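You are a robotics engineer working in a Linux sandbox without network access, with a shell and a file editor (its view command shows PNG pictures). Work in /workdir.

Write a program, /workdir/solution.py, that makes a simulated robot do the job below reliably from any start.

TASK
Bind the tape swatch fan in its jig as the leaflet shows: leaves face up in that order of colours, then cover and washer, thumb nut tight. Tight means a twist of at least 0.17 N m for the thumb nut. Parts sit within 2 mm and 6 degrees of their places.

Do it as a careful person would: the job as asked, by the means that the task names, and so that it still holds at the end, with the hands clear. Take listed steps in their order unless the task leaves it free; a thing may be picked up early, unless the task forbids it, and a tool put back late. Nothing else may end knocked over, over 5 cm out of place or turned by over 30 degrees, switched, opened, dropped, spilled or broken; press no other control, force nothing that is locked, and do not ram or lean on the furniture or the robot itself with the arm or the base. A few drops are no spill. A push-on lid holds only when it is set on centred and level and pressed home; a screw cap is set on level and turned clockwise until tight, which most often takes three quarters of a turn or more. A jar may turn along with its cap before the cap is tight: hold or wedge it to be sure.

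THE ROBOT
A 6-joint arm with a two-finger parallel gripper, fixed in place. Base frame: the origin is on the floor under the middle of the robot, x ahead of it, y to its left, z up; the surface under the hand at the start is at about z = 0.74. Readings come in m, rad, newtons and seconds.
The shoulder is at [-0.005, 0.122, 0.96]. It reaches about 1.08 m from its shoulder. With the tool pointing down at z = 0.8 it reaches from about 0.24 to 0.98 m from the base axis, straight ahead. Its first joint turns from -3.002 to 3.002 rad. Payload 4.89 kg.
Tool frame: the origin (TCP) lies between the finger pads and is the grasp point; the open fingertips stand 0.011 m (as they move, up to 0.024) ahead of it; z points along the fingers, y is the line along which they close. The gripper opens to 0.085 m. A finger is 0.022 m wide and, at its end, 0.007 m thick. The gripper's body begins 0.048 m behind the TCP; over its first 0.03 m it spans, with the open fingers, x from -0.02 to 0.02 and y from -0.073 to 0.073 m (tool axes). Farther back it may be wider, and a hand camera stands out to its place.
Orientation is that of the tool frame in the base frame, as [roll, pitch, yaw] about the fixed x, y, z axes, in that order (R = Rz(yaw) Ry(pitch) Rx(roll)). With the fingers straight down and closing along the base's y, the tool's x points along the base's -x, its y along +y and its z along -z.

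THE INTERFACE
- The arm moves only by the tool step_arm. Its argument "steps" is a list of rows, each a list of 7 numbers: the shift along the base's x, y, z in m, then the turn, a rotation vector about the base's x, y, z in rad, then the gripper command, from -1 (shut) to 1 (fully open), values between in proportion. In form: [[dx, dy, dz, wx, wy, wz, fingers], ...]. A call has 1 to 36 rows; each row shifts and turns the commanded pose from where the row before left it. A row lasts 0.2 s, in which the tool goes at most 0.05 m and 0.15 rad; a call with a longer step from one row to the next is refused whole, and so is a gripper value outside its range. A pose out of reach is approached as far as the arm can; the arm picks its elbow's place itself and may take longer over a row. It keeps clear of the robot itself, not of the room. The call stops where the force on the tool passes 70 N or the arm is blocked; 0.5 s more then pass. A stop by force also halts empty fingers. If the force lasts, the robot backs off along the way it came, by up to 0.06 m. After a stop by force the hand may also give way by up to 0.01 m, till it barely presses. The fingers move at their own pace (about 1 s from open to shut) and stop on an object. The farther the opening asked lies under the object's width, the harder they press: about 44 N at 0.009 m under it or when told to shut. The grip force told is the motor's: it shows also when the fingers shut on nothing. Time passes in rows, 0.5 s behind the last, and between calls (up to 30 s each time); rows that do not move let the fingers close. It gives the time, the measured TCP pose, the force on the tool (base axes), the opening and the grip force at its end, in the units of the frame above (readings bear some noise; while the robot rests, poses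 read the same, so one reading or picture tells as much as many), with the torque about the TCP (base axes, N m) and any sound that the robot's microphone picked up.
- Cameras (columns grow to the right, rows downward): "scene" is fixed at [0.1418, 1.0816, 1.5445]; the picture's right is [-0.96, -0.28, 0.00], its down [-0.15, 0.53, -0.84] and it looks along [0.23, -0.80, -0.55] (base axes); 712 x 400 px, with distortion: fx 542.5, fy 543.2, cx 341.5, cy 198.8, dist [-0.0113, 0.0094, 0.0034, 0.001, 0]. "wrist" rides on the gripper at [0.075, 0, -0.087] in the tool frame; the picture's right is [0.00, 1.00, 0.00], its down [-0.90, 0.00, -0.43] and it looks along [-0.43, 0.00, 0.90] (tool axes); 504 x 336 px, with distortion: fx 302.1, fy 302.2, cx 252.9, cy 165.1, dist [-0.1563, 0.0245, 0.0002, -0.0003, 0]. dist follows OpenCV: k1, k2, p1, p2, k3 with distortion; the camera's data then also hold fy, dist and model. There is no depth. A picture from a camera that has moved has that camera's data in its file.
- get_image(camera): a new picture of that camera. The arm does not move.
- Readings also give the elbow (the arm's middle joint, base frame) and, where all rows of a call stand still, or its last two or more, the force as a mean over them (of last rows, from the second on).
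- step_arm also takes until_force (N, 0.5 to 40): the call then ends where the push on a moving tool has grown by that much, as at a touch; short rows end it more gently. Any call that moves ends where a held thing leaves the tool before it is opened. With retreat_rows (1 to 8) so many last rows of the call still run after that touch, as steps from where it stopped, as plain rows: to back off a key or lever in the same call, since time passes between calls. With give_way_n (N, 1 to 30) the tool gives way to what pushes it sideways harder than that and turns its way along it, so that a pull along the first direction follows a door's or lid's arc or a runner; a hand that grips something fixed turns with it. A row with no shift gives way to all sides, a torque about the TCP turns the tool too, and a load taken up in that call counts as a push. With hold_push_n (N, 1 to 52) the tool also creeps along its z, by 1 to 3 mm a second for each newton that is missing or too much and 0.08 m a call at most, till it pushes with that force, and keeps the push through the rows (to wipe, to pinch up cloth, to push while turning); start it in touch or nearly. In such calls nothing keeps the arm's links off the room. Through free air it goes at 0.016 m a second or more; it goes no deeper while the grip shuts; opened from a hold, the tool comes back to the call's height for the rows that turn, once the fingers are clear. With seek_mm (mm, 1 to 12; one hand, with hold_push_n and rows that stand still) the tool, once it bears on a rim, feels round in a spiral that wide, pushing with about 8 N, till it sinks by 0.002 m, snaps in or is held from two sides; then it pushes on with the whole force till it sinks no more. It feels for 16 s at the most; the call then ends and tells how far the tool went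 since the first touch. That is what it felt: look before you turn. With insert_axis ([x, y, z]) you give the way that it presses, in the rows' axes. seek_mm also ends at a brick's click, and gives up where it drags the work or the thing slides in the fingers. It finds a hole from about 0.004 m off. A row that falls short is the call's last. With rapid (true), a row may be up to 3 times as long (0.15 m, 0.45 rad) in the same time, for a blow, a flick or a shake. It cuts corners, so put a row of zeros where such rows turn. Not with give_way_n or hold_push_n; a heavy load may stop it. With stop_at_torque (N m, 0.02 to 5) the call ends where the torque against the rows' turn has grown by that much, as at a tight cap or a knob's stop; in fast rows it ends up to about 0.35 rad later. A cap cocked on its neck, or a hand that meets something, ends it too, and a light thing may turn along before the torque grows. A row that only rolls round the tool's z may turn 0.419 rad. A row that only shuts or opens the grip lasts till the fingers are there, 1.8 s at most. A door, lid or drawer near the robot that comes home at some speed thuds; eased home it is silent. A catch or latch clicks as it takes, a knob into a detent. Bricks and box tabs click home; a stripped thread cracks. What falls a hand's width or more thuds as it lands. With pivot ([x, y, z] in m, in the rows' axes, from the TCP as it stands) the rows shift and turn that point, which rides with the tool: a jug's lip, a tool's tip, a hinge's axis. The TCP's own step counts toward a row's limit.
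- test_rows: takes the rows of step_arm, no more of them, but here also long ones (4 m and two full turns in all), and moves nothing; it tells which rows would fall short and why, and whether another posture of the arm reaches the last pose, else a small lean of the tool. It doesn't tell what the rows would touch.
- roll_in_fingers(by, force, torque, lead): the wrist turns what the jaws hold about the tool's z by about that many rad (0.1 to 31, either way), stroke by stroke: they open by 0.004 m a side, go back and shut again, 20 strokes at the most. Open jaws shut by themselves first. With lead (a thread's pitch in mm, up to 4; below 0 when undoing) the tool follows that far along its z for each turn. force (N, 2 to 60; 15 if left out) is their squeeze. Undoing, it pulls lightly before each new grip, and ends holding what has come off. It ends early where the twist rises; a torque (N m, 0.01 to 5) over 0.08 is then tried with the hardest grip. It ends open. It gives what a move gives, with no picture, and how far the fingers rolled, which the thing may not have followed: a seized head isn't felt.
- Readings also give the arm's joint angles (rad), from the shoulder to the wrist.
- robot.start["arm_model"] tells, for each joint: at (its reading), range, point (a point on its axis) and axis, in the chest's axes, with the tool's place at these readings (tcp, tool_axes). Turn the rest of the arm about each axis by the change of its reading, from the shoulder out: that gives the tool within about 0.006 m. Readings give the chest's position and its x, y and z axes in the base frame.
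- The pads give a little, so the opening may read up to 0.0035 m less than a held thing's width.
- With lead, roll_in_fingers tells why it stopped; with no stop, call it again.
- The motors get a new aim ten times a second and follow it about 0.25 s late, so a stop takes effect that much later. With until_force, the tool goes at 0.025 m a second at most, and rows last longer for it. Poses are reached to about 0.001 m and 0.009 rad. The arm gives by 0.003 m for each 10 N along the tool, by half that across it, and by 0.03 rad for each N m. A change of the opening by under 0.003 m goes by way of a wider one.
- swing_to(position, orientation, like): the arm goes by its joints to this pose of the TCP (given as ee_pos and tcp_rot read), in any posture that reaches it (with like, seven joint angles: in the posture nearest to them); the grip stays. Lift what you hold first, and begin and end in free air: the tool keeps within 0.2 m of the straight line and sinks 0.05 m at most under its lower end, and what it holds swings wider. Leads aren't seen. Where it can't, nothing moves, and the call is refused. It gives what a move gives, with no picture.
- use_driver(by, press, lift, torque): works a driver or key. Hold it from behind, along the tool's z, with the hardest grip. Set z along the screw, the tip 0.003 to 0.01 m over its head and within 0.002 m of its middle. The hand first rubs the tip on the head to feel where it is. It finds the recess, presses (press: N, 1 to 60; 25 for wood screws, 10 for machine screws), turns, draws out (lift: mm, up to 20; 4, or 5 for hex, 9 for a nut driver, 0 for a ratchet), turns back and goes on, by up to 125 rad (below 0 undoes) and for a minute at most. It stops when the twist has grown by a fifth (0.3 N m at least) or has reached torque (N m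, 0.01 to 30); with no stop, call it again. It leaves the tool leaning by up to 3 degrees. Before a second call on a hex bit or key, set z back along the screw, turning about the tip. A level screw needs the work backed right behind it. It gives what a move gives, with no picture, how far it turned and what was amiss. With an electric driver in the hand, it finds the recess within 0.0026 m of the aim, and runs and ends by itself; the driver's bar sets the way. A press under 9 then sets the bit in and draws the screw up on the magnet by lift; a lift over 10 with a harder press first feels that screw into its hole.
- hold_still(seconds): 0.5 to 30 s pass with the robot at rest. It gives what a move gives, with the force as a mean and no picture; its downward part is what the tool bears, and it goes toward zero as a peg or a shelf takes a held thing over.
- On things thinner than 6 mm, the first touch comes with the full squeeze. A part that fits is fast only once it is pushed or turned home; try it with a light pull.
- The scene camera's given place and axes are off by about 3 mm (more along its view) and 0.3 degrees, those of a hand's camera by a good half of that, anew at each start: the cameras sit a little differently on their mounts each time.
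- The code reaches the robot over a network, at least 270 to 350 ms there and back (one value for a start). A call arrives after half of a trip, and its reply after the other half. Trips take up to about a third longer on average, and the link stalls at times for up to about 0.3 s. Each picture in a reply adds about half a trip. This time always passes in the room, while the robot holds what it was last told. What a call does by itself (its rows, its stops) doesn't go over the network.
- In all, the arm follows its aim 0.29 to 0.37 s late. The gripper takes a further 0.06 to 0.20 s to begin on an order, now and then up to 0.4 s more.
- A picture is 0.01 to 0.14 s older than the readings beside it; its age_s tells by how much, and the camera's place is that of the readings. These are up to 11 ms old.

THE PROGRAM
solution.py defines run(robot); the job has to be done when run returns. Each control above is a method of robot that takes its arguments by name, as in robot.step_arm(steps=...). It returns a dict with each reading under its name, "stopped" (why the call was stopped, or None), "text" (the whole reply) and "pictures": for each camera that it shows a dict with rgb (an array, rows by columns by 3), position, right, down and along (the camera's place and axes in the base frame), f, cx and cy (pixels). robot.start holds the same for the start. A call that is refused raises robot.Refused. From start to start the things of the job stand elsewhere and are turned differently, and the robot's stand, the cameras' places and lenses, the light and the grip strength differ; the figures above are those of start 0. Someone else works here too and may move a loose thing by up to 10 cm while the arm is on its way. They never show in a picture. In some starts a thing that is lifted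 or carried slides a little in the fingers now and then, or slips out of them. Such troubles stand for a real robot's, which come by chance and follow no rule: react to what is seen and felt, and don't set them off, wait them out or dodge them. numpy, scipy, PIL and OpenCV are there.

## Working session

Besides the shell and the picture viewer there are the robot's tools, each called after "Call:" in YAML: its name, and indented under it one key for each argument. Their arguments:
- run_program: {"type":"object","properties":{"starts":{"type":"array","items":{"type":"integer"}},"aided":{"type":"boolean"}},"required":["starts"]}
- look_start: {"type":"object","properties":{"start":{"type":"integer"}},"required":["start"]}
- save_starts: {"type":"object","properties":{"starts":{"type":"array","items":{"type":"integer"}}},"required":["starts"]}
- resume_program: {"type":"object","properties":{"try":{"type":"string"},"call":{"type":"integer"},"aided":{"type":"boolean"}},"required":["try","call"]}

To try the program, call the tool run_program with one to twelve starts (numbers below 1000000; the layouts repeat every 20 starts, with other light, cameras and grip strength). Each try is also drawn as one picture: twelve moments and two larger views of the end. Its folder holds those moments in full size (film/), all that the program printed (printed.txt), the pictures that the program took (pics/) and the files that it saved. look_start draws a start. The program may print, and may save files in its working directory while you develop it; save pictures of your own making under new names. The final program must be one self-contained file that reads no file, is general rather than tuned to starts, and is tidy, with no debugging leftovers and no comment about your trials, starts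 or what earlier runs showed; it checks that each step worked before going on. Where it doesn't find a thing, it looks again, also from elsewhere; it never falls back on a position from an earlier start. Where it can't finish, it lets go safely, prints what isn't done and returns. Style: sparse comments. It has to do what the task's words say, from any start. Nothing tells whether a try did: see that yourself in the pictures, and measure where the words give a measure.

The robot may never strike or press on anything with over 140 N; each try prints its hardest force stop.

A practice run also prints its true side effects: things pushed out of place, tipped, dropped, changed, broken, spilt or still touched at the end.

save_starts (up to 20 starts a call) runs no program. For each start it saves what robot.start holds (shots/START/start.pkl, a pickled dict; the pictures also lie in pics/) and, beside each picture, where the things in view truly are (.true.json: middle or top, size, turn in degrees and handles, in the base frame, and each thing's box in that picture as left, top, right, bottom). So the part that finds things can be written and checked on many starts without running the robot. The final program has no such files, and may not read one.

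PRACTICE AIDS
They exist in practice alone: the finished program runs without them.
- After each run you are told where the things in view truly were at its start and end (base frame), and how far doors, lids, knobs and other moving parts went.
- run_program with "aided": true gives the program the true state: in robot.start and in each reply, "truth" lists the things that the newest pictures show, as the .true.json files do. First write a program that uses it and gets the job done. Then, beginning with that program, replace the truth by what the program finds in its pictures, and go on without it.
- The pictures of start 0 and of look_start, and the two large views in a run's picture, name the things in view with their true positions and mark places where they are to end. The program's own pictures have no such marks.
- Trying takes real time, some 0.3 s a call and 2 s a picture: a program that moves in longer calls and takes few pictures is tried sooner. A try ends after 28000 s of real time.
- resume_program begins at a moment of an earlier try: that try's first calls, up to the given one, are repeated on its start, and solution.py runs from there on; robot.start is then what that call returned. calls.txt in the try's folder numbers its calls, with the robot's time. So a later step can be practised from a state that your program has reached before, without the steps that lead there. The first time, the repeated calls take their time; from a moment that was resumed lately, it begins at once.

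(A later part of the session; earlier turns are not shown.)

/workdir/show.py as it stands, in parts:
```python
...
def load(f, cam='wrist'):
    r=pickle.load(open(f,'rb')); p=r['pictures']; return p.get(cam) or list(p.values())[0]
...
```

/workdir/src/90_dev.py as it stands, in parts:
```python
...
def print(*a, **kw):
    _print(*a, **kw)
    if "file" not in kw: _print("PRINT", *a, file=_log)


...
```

Call:
run_program:
  starts: [52,53,54,55,56,57,58,59]
  aided: false

```text
start 52: the program ran to its end; ended at 1112 s after 494 calls; force stops 0; side effects: none; picture: runs/030_start52/film.png
truly, at the start (base frame, m): swatch leaf middle [0.599, -0.38, 0.753], turned -92.0 degrees; swatch leaf middle [0.442, 0.037, 0.753], turned -82.0 degrees; swatch leaf middle [0.672, -0.377, 0.753], turned -88.0 degrees; swatch leaf middle [0.514, 0.049, 0.753], turned -84.0 degrees; swatch leaf middle [0.38, -0.38, 0.753], turned -90.0 degrees; swatch leaf middle [0.586, 0.062, 0.753], turned -80.0 degrees; swatch leaf middle [0.453, -0.377, 0.753], turned -92.0 degrees; swatch leaf middle [0.369, 0.033, 0.753], turned -82.0 degrees; swatch leaf middle [0.526, -0.383, 0.753], turned -88.0 degrees; front cover middle [0.659, 0.066, 0.754], turned -82.0 degrees; nylon washer middle [0.439, -0.132, 0.763], turned 99.0 degrees; thumb nut middle [0.396, -0.511, 0.746], turned 4.0 degrees; back board middle [0.558, -0.145, 0.772], turned -90.0 degrees; leaflet middle [0.82, -0.169, 0.873], turned -88.0 degrees; peg block middle [0.444, -0.163, 0.753], turned -81.0 degrees; drying rest middle [0.526, -0.385, 0.746], turned -90.0 degrees
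truly, at the end (base frame, m): swatch leaf middle [0.558, -0.145, 0.756], turned -90.0 degrees; swatch leaf middle [0.558, -0.145, 0.759], turned -90.0 degrees; swatch leaf middle [0.558, -0.144, 0.762], turned -90.0 degrees; swatch leaf middle [0.558, -0.145, 0.765], turned -90.0 degrees; swatch leaf middle [0.558, -0.145, 0.768], turned -90.0 degrees; swatch leaf middle [0.559, -0.145, 0.771], turned -90.0 degrees; swatch leaf middle [0.559, -0.145, 0.774], turned -90.0 degrees; swatch leaf middle [0.559, -0.145, 0.777], turned -90.0 degrees; swatch leaf middle [0.558, -0.145, 0.78], turned -90.0 degrees; front cover middle [0.558, -0.145, 0.784], turned -90.0 degrees; thumb nut middle [0.558, -0.091, 0.794], turned -8.0 degrees; back board middle [0.558, -0.145, 0.772], turned -90.0 degrees; peg block middle [0.444, -0.163, 0.753], turned -81.0 degrees; drying rest middle [0.515, 0.044, 0.746], turned -82.0 degrees; leaflet middle [0.82, -0.169, 0.873], turned -88.0 degrees; drying rest middle [0.526, -0.385, 0.746], turned -90.0 degrees
The swatch fan is bound.

start 53: the program ran to its end; ended at 961 s after 430 calls; force stops 0; side effects: none; picture: runs/030_start53/film.png
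truly, at the start (base frame, m): swatch leaf middle [0.699, -0.43, 0.753], turned -92.0 degrees; swatch leaf middle [0.554, -0.007, 0.753], turned -72.0 degrees; swatch leaf middle [0.772, -0.427, 0.753], turned -88.0 degrees; swatch leaf middle [0.622, 0.018, 0.753], turned -74.0 degrees; swatch leaf middle [0.48, -0.43, 0.753], turned -90.0 degrees; swatch leaf middle [0.691, 0.044, 0.753], turned -70.0 degrees; swatch leaf middle [0.553, -0.427, 0.753], turned -92.0 degrees; swatch leaf middle [0.483, -0.025, 0.753], turned -72.0 degrees; swatch leaf middle [0.626, -0.433, 0.753], turned -88.0 degrees; front cover middle [0.762, 0.061, 0.754], turned -72.0 degrees; nylon washer middle [0.525, -0.185, 0.763], turned 69.0 degrees; thumb nut middle [0.437, -0.411, 0.746], turned -88.0 degrees; peg block middle [0.514, -0.214, 0.753], turned -111.0 degrees; drying rest middle [0.626, -0.435, 0.746], turned -90.0 degrees; back board middle [0.658, -0.195, 0.772], turned -90.0 degrees
truly, at the end (base frame, m): swatch leaf middle [0.659, -0.194, 0.756], turned -90.0 degrees; swatch leaf middle [0.658, -0.194, 0.759], turned -90.0 degrees; swatch leaf middle [0.659, -0.194, 0.762], turned -90.0 degrees; swatch leaf middle [0.659, -0.194, 0.765], turned -90.0 degrees; swatch leaf middle [0.659, -0.194, 0.768], turned -90.0 degrees; swatch leaf middle [0.658, -0.194, 0.771], turned -90.0 degrees; swatch leaf middle [0.659, -0.194, 0.774], turned -90.0 degrees; swatch leaf middle [0.659, -0.194, 0.777], turned -90.0 degrees; swatch leaf middle [0.659, -0.194, 0.78], turned -90.0 degrees; front cover middle [0.659, -0.194, 0.784], turned -90.0 degrees; thumb nut middle [0.658, -0.14, 0.794], turned -101.0 degrees; back board middle [0.658, -0.194, 0.772], turned -90.0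 degrees; drying rest middle [0.624, 0.014, 0.746], turned -72.0 degrees; peg block middle [0.514, -0.214, 0.753], turned -111.0 degrees; leaflet middle [0.923, -0.205, 0.873], turned -91.0 degrees; drying rest middle [0.626, -0.435, 0.746], turned -90.0 degrees
The swatch fan is bound.

start 54: the program ran to its end; ended at 912 s after 387 calls; force stops 0; side effects: none; picture: runs/030_start54/film.png
truly, at the start (base frame, m): swatch leaf middle [0.595, -0.401, 0.753], turned -84.0 degrees; swatch leaf middle [0.453, 0.055, 0.753], turned -81.0 degrees; swatch leaf middle [0.667, -0.389, 0.753], turned -80.0 degrees; swatch leaf middle [0.525, 0.07, 0.753], turned -83.0 degrees; swatch leaf middle [0.378, -0.43, 0.753], turned -82.0 degrees; swatch leaf middle [0.596, 0.085, 0.753], turned -79.0 degrees; swatch leaf middle [0.45, -0.417, 0.753], turned -84.0 degrees; swatch leaf middle [0.38, 0.049, 0.753], turned -81.0 degrees; swatch leaf middle [0.523, -0.414, 0.753], turned -80.0 degrees; front cover middle [0.669, 0.091, 0.754], turned -81.0 degrees; nylon washer middle [0.433, -0.092, 0.763], turned 102.0 degrees; thumb nut middle [0.476, -0.231, 0.746], turned 84.0 degrees; drying rest middle [0.526, 0.065, 0.746], turned -81.0 degrees
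truly, at the end (base frame, m): swatch leaf middle [0.558, -0.146, 0.756], turned -90.0 degrees; swatch leaf middle [0.558, -0.146, 0.759], turned -90.0 degrees; swatch leaf middle [0.558, -0.146, 0.762], turned -90.0 degrees; swatch leaf middle [0.558, -0.146, 0.765], turned -90.0 degrees; swatch leaf middle [0.558, -0.145, 0.768], turned -90.0 degrees; swatch leaf middle [0.558, -0.145, 0.771], turned -90.0 degrees; swatch leaf middle [0.558, -0.145, 0.774], turned -90.0 degrees; swatch leaf middle [0.558, -0.146, 0.777], turned -90.0 degrees; swatch leaf middle [0.558, -0.145, 0.78], turned -90.0 degrees; front cover middle [0.558, -0.145, 0.784], turned -90.0 degrees; thumb nut middle [0.558, -0.092, 0.794], turned 65.0 degrees; back board middle [0.558, -0.146, 0.772], turned -90.0 degrees; peg block middle [0.439, -0.123, 0.753], turned -78.0 degrees; drying rest middle [0.526, 0.065, 0.746], turned -81.0 degrees; leaflet middle [0.825, -0.162, 0.873], turned -90.0 degrees; drying rest middle [0.523, -0.416, 0.746], turned -82.0 degrees
The swatch fan is bound.

start 55: the program ran to its end; ended at 868 s after 358 calls; force stops 0; side effects: none; picture: runs/030_start55/film.png
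truly, at the start (base frame, m): swatch leaf middle [0.759, -0.263, 0.753], turned -111.0 degrees; swatch leaf middle [0.497, 0.286, 0.753], turned -92.0 degrees; swatch leaf middle [0.829, -0.284, 0.753], turned -107.0 degrees; swatch leaf middle [0.57, 0.287, 0.753], turned -94.0 degrees; swatch leaf middle [0.553, -0.191, 0.753], turned -109.0 degrees; swatch leaf middle [0.643, 0.288, 0.753], turned -90.0 degrees; swatch leaf middle [0.623, -0.212, 0.753], turned -111.0 degrees; swatch leaf middle [0.424, 0.295, 0.753], turned -92.0 degrees; swatch leaf middle [0.689, -0.242, 0.753], turned -107.0 degrees; front cover middle [0.716, 0.279, 0.754], turned -92.0 degrees; nylon washer middle [0.462, 0.025, 0.763], turned 102.0 degrees; thumb nut middle [0.722, 0.146, 0.746], turned 68.0 degrees; back board middle [0.608, 0.005, 0.772], turned -90.0 degrees; leaflet middle [0.874, 0.091, 0.873], turned -88.0 degrees; peg block middle [0.469, -0.007, 0.753], turned -78.0 degrees; drying rest middle [0.57, 0.282, 0.746], turned -92.0 degrees
truly, at the end (base frame, m): swatch leaf middle [0.608, 0.004, 0.756], turned -89.0 degrees; swatch leaf middle [0.608, 0.004, 0.759], turned -89.0 degrees; swatch leaf middle [0.608, 0.004, 0.762], turned -89.0 degrees; swatch leaf middle [0.608, 0.004, 0.765], turned -89.0 degrees; swatch leaf middle [0.608, 0.004, 0.768], turned -89.0 degrees; swatch leaf middle [0.608, 0.004, 0.771], turned -89.0 degrees; swatch leaf middle [0.608, 0.004, 0.774], turned -89.0 degrees; swatch leaf middle [0.608, 0.004, 0.777], turned -89.0 degrees; swatch leaf middle [0.608, 0.004, 0.78], turned -89.0 degrees; front cover middle [0.608, 0.004, 0.784], turned -89.0 degrees; thumb nut middle [0.608, 0.059, 0.794], turned 18.0 degrees; back board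 middle [0.608, 0.005, 0.772], turned -90.0 degrees; peg block middle [0.469, -0.007, 0.753], turned -78.0 degrees; leaflet middle [0.874, 0.091, 0.873], turned -88.0 degrees; drying rest middle [0.57, 0.282, 0.746], turned -92.0 degrees; drying rest middle [0.689, -0.243, 0.746], turned -109.0 degrees
The swatch fan is bound.

start 56: the program ran to its end; ended at 928 s after 404 calls; force stops 0; side effects: none; picture: runs/030_start56/film.png
truly, at the start (base frame, m): swatch leaf middle [0.544, -0.342, 0.753], turned -86.0 degrees; swatch leaf middle [0.412, 0.111, 0.753], turned -79.0 degrees; swatch leaf middle [0.616, -0.332, 0.753], turned -82.0 degrees; swatch leaf middle [0.483, 0.129, 0.753], turned -81.0 degrees; swatch leaf middle [0.326, -0.364, 0.753], turned -84.0 degrees; swatch leaf middle [0.554, 0.146, 0.753], turned -77.0 degrees; swatch leaf middle [0.398, -0.354, 0.753], turned -86.0 degrees; swatch leaf middle [0.339, 0.103, 0.753], turned -79.0 degrees; swatch leaf middle [0.471, -0.352, 0.753], turned -82.0 degrees; front cover middle [0.627, 0.154, 0.754], turned -79.0 degrees; nylon washer middle [0.334, -0.113, 0.763], turned 80.0 degrees; thumb nut middle [0.634, -0.187, 0.746], turned 85.0 degrees; drying rest middle [0.484, 0.124, 0.746], turned -79.0 degrees; back board middle [0.508, -0.145, 0.772], turned -90.0 degrees; leaflet middle [0.786, -0.154, 0.873], turned -90.0 degrees
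truly, at the end (base frame, m): swatch leaf middle [0.508, -0.144, 0.756], turned -90.0 degrees; swatch leaf middle [0.508, -0.144, 0.759], turned -90.0 degrees; swatch leaf middle [0.508, -0.144, 0.762], turned -90.0 degrees; swatch leaf middle [0.508, -0.144, 0.765], turned -90.0 degrees; swatch leaf middle [0.508, -0.144, 0.768], turned -90.0 degrees; swatch leaf middle [0.508, -0.144, 0.771], turned -90.0 degrees; swatch leaf middle [0.508, -0.144, 0.774], turned -90.0 degrees; swatch leaf middle [0.508, -0.144, 0.777], turned -90.0 degrees; swatch leaf middle [0.508, -0.144, 0.78], turned -90.0 degrees; front cover middle [0.508, -0.144, 0.784], turned -90.0 degrees; thumb nut middle [0.508, -0.09, 0.794], turned 54.0 degrees; back board middle [0.508, -0.144, 0.772], turned -90.0 degrees; peg block middle [0.328, -0.144, 0.753], turned -100.0 degrees; drying rest middle [0.484, 0.124, 0.746], turned -79.0 degrees; leaflet middle [0.786, -0.154, 0.873], turned -90.0 degrees; drying rest middle [0.471, -0.354, 0.746], turned -84.0 degrees
The swatch fan is bound.

start 57: the program ran to its end; ended at 938 s after 397 calls; force stops 0; side effects: none; picture: runs/030_start57/film.png
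truly, at the start (base frame, m): swatch leaf middle [0.73, -0.292, 0.753], turned -87.0 degrees; swatch leaf middle [0.598, 0.2, 0.753], turned -109.0 degrees; swatch leaf middle [0.803, -0.283, 0.753], turned -83.0 degrees; swatch leaf middle [0.669, 0.179, 0.753], turned -111.0 degrees; swatch leaf middle [0.512, -0.31, 0.753], turned -85.0 degrees; swatch leaf middle [0.739, 0.159, 0.753], turned -107.0 degrees; swatch leaf middle [0.585, -0.301, 0.753], turned -87.0 degrees; swatch leaf middle [0.531, 0.229, 0.753], turned -109.0 degrees; swatch leaf middle [0.658, -0.301, 0.753], turned -83.0 degrees; front cover middle [0.806, 0.13, 0.754], turned -109.0 degrees; nylon washer middle [0.535, -0.094, 0.763], turned 109.0 degrees; thumb nut middle [0.485, 0.092, 0.746], turned 109.0 degrees; peg block middle [0.545, -0.125, 0.753], turned -71.0 degrees; drying rest middle [0.658, -0.303, 0.746], turned -85.0 degrees
truly, at the end (base frame, m): swatch leaf middle [0.708, -0.095, 0.756], turned -90.0 degrees; swatch leaf middle [0.708, -0.096, 0.762], turned -90.0 degrees; swatch leaf middle [0.709, -0.096, 0.765], turned -90.0 degrees; swatch leaf middle [0.708, -0.096, 0.768], turned -90.0 degrees; swatch leaf middle [0.708, -0.096, 0.771], turned -90.0 degrees; swatch leaf middle [0.708, -0.096, 0.774], turned -90.0 degrees; swatch leaf middle [0.708, -0.096, 0.777], turned -90.0 degrees; swatch leaf middle [0.708, -0.096, 0.78], turned -90.0 degrees; front cover middle [0.708, -0.096, 0.784], turned -90.0 degrees; thumb nut middle [0.708, -0.041, 0.794], turned 95.0 degrees; back board middle [0.708, -0.095, 0.772], turned -90.0 degrees; peg block middle [0.545, -0.125, 0.753], turned -71.0 degrees; drying rest middle [0.667, 0.175, 0.746], turned -109.0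 degrees; leaflet middle [0.971, -0.138, 0.873], turned -92.0 degrees; drying rest middle [0.658, -0.303, 0.746], turned -85.0 degrees
Trying again: the fingers missed the nut.
The swatch fan is bound.

start 58: the program ran to its end; ended at 984 s after 377 calls; force stops 0; side effects: none; picture: runs/030_start58/film.png
truly, at the start (base frame, m): swatch leaf middle [0.652, -0.268, 0.753], turned -87.0 degrees; swatch leaf middle [0.491, 0.237, 0.753], turned -84.0 degrees; swatch leaf middle [0.724, -0.259, 0.753], turned -83.0 degrees; swatch leaf middle [0.564, 0.248, 0.753], turned -86.0 degrees; swatch leaf middle [0.434, -0.288, 0.753], turned -85.0 degrees; swatch leaf middle [0.636, 0.259, 0.753], turned -82.0 degrees; swatch leaf middle [0.506, -0.278, 0.753], turned -87.0 degrees; swatch leaf middle [0.418, 0.235, 0.753], turned -84.0 degrees; swatch leaf middle [0.579, -0.278, 0.753], turned -83.0 degrees; front cover middle [0.709, 0.26, 0.754], turned -84.0 degrees; nylon washer middle [0.478, -0.052, 0.763], turned 67.0 degrees; thumb nut middle [0.724, 0.061, 0.746], turned 76.0 degrees; drying rest middle [0.58, -0.28, 0.746], turned -85.0 degrees; peg block middle [0.466, -0.081, 0.753], turned -113.0 degrees
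truly, at the end (base frame, m): swatch leaf middle [0.608, 0.006, 0.756], turned -90.0 degrees; swatch leaf middle [0.608, 0.006, 0.759], turned -90.0 degrees; swatch leaf middle [0.608, 0.006, 0.762], turned -90.0 degrees; swatch leaf middle [0.608, 0.006, 0.768], turned -90.0 degrees; swatch leaf middle [0.608, 0.006, 0.771], turned -90.0 degrees; swatch leaf middle [0.608, 0.006, 0.774], turned -90.0 degrees; swatch leaf middle [0.608, 0.006, 0.777], turned -90.0 degrees; swatch leaf middle [0.608, 0.006, 0.78], turned -90.0 degrees; front cover middle [0.608, 0.006, 0.784], turned -90.0 degrees; thumb nut middle [0.608, 0.059, 0.794], turned 56.0 degrees; back board middle [0.608, 0.005, 0.772], turned -90.0 degrees; drying rest middle [0.564, 0.243, 0.746], turned -84.0 degrees; peg block middle [0.466, -0.081, 0.753], turned -113.0 degrees; leaflet middle [0.873, 0.004, 0.873], turned -90.0 degrees; drying rest middle [0.58, -0.28, 0.746], turned -85.0 degrees
The swatch fan is bound.

start 59: the program ran to its end; ended at 881 s after 381 calls; force stops 0; side effects: none; picture: runs/030_start59/film.png
truly, at the start (base frame, m): swatch leaf middle [0.673, -0.314, 0.753], turned -92.0 degrees; swatch leaf middle [0.444, 0.218, 0.753], turned -95.0 degrees; swatch leaf middle [0.746, -0.311, 0.753], turned -88.0 degrees; swatch leaf middle [0.517, 0.215, 0.753], turned -97.0 degrees; swatch leaf middle [0.454, -0.314, 0.753], turned -90.0 degrees; swatch leaf middle [0.59, 0.212, 0.753], turned -93.0 degrees; swatch leaf middle [0.527, -0.311, 0.753], turned -92.0 degrees; swatch leaf middle [0.372, 0.23, 0.753], turned -95.0 degrees; swatch leaf middle [0.6, -0.317, 0.753], turned -88.0 degrees; front cover middle [0.663, 0.2, 0.754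], turned -95.0 degrees; nylon washer middle [0.377, 0.005, 0.763], turned 110.0 degrees; thumb nut middle [0.654, -0.173, 0.746], turned 170.0 degrees; drying rest middle [0.517, 0.21, 0.746], turned -95.0 degrees; peg block middle [0.388, -0.025, 0.753], turned -70.0 degrees; back board middle [0.558, -0.045, 0.772], turned -90.0 degrees
truly, at the end (base frame, m): swatch leaf middle [0.558, -0.046, 0.756], turned -90.0 degrees; swatch leaf middle [0.558, -0.046, 0.759], turned -90.0 degrees; swatch leaf middle [0.558, -0.046, 0.762], turned -90.0 degrees; swatch leaf middle [0.558, -0.046, 0.765], turned -90.0 degrees; swatch leaf middle [0.558, -0.046, 0.768], turned -90.0 degrees; swatch leaf middle [0.558, -0.045, 0.771], turned -90.0 degrees; swatch leaf middle [0.558, -0.046, 0.774], turned -90.0 degrees; swatch leaf middle [0.558, -0.046, 0.777], turned -90.0 degrees; swatch leaf middle [0.558, -0.046, 0.78], turned -90.0 degrees; front cover middle [0.558, -0.046, 0.784], turned -90.0 degrees; thumb nut middle [0.558, 0.009, 0.794], turned 142.0 degrees; back board middle [0.558, -0.045, 0.772], turned -90.0 degrees; peg block middle [0.388, -0.025, 0.753], turned -70.0 degrees; drying rest middle [0.517, 0.21, 0.746], turned -95.0 degrees; leaflet middle [0.827, 0.014, 0.873], turned -92.0 degrees; drying rest middle [0.6, -0.319, 0.746], turned -90.0 degrees
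The swatch fan is bound.
```

```bash
cd /workdir && cat > m9.py <<'EOF'
import glob, json, numpy as np
from PIL import Image, ImageDraw
tiles=[]
for s in (57,58):
    d=glob.glob(f'runs/03*_start{s}')[0]
    fs=sorted(glob.glob(d+'/film/*.png')); print(s,[f.split('/')[-1] for f in fs], Image.open(fs[-1]).size)
    print(sorted(x.split('/')[-1] for x in glob.glob(d+'/pics/*.png'))[-14:])
    print([l.strip() for l in open(d+'/calls.txt') if 'roll' in l])
for s in range(52,60):
    d=glob.glob(f'runs/030_start{s}')[0]
    print(s, sum('roll' in l for l in open(d+'/calls.txt')), end='; ')
EOF
python3 m9.py
```

```text
57 ['00_0s.png', '01_27s.png', '02_93s.png', '03_122s.png', '04_156s.png', '05_220s.png', '06_276s.png', '07_387s.png', '08_480s.png', '09_595s.png', '10_845s.png', '11_938s.png'] (640, 400)
['344_wrist.png', '346_wrist.png', '354_wrist.png', '368_wrist.png', '376_wrist.png', '378_wrist.png', '390_wrist.png', '392_wrist.png', '394_wrist.png', '404_wrist.png', '406_wrist.png', '418_wrist.png', '420_wrist.png', '440_wrist.png']
['379 788.6 s roll_in_fingers', '383 845.3 s roll_in_fingers', '385 906.7 s roll_in_fingers', '388 922.7 s roll_in_fingers']
58 ['00_0s.png', '01_27s.png', '02_95s.png', '03_125s.png', '04_157s.png', '05_203s.png', '06_287s.png', '07_360s.png', '08_450s.png', '09_556s.png', '10_796s.png', '11_984s.png'] (640, 400)
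['339_wrist.png', '341_wrist.png', '343_wrist.png', '345_wrist.png', '347_wrist.png', '358_wrist.png', '366_wrist.png', '372_wrist.png', '374_wrist.png', '384_wrist.png', '386_wrist.png', '394_wrist.png', '396_wrist.png', '420_wrist.png']
['357 743.6 s roll_in_fingers', '359 795.7 s roll_in_fingers', '361 858.0 s roll_in_fingers', '364 900.2 s roll_in_fingers', '367 953.7 s roll_in_fingers', '369 969.7 s roll_in_fingers']
52 4; 53 4; 54 4; 55 4; 56 4; 57 4; 58 6; 59 4; 
```

View /workdir/runs/030_start57/film.png

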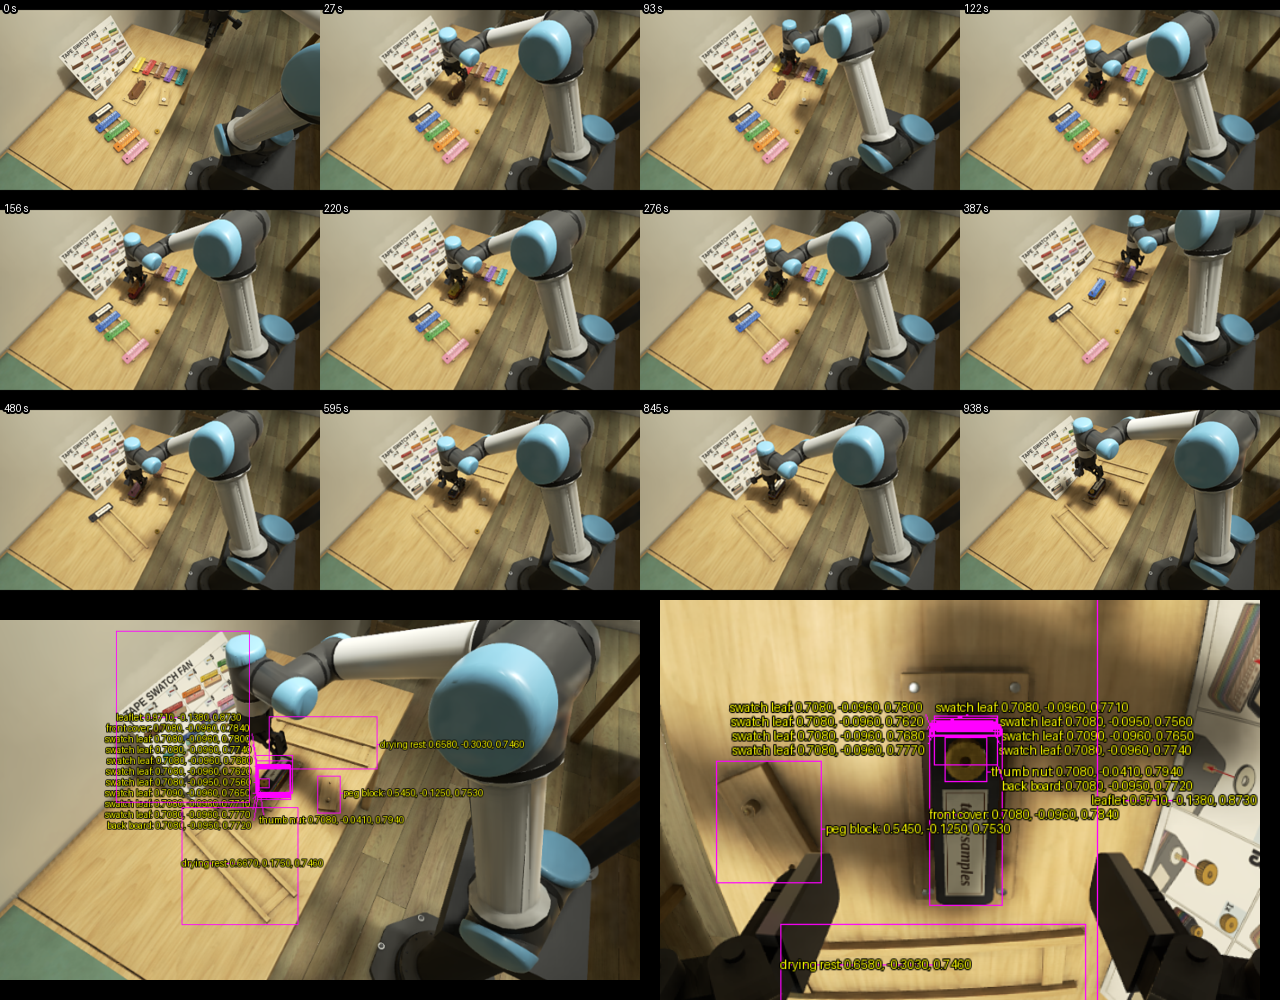

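View /workdir/runs/030_start58/film.png

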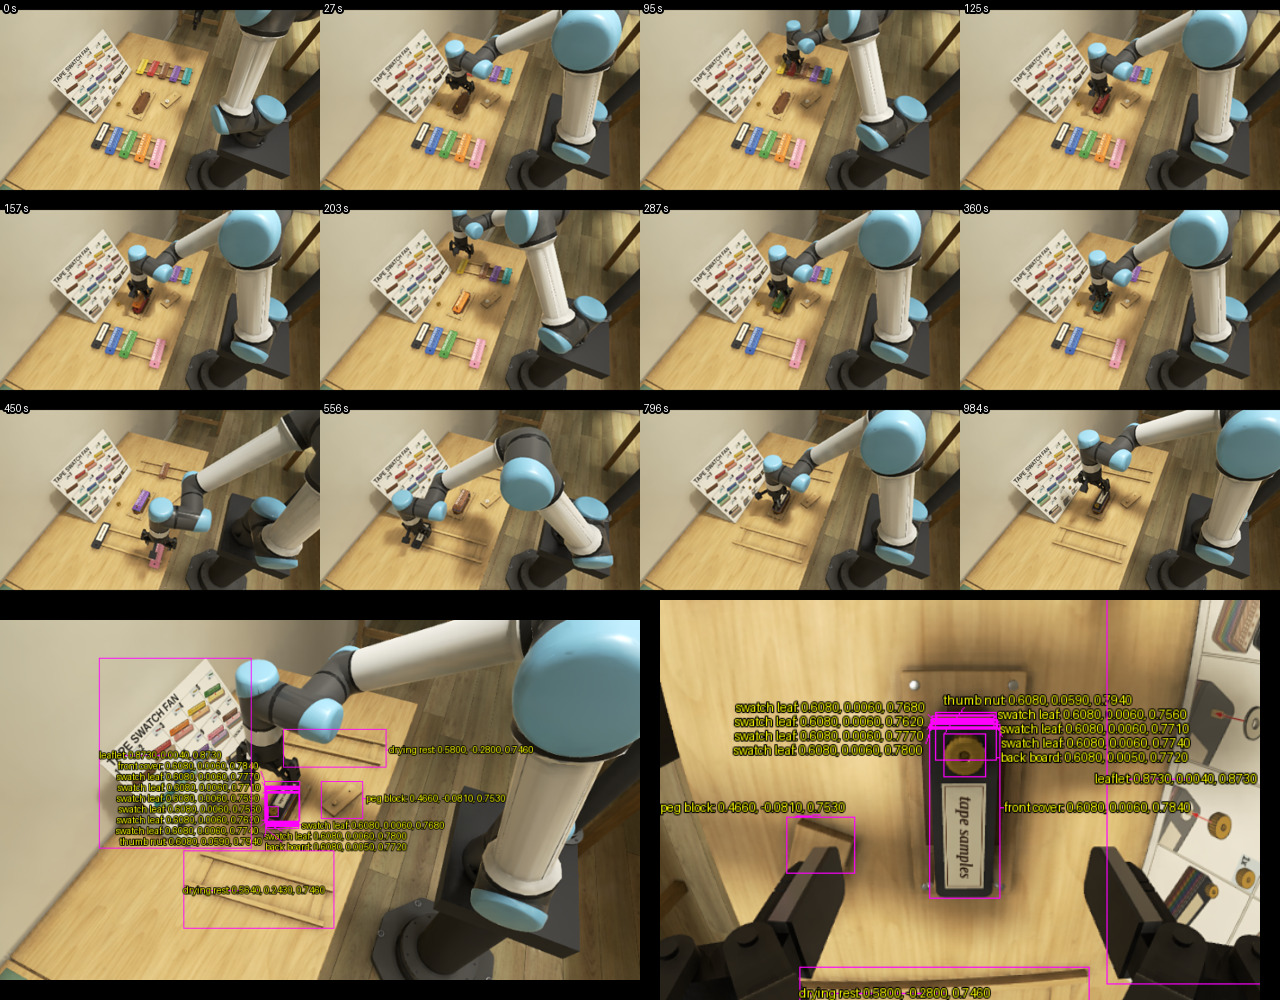

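```bash
cd /workdir && cat > m10.py <<'EOF'
import glob
from PIL import Image, ImageDraw
def pics(s): return sorted(glob.glob(f'runs/030_start{s}/pics/*_wrist.png'))
rows=[('57',pics(57)[15:23]),('58',pics(58)[20:28]),('57 nut',pics(57)[-11:-3])]
W,H=252,168
im=Image.new('RGB',(W*4,H*6))
k=0
for name,fs in rows:
    for f in fs:
        t=Image.open(f).convert('RGB').resize((W,H)); ImageDraw.Draw(t).text((3,3),name+' '+f.split('/')[-1][:3],fill=(255,0,0))
        im.paste(t,((k%4)*W,(k//4)*H)); k+=1
im.save('v/check57.png')
EOF
python3 m10.py
```

```text
(no output)
```

View /workdir/v/check57.png

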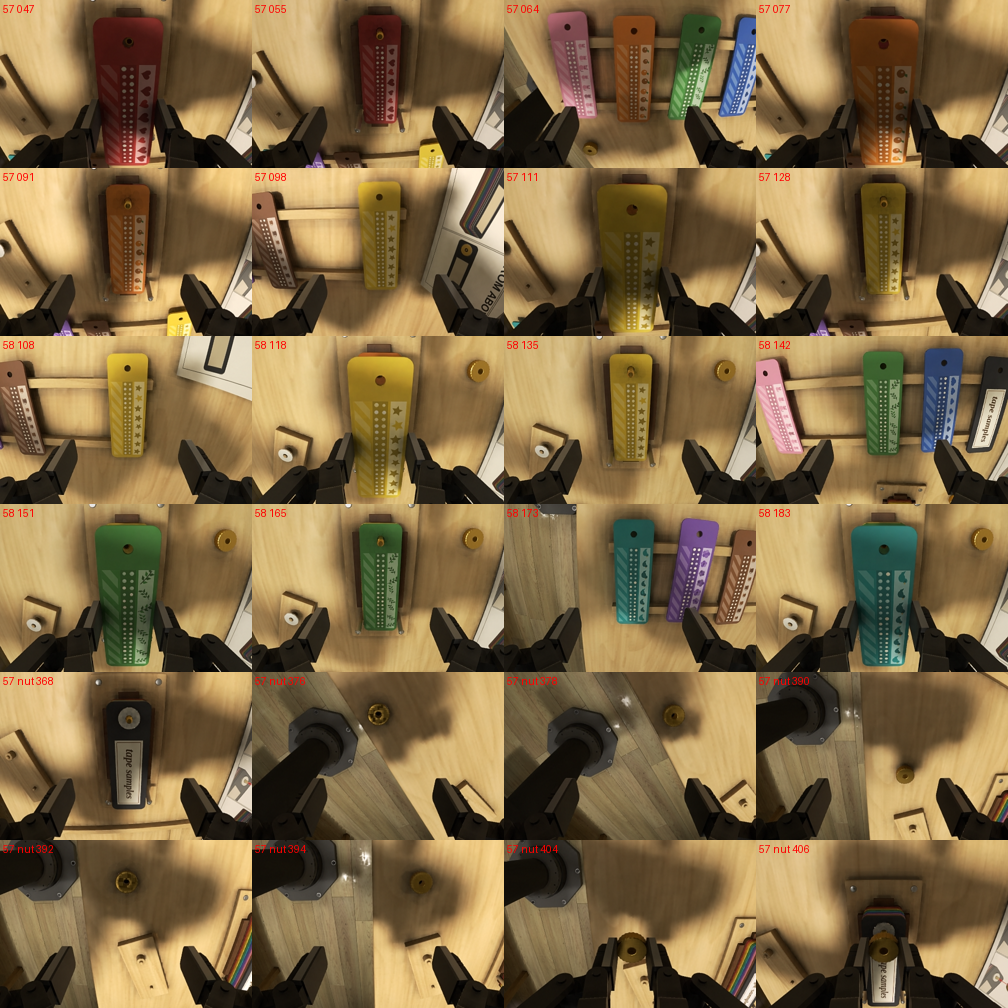

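```bash
cd /workdir && cmp solution.py runs/030_start59/solution.py && echo same; python3 - <<'EOF'
import json, numpy as np, cv2
for n,(u,v) in (('376',(252,86)),('392',(252,84))):
    c=json.load(open(f'runs/030_start57/pics/{n}_wrist.json'))
    c=c.get('camera',c) if isinstance(c.get('camera',None),dict) else c
    f=c.get('f',c.get('fx')); K=np.array([[f,0,c['cx']],[0,c.get('fy',f),c['cy']],[0,0,1.]])
    x,y=cv2.undistortPoints(np.array([[[u,v]]],float),K,np.array(c['dist'],float))[0,0]
    d=x*np.array(c['right'])+y*np.array(c['down'])+np.array(c['along']); p=np.array(c['position'])
    print(n,(p+d*(0.752-p[2])/d[2]).round(3))
EOF
```

```text
same
376 [0.485 0.092 0.752]
392 [0.515 0.011 0.752]
```

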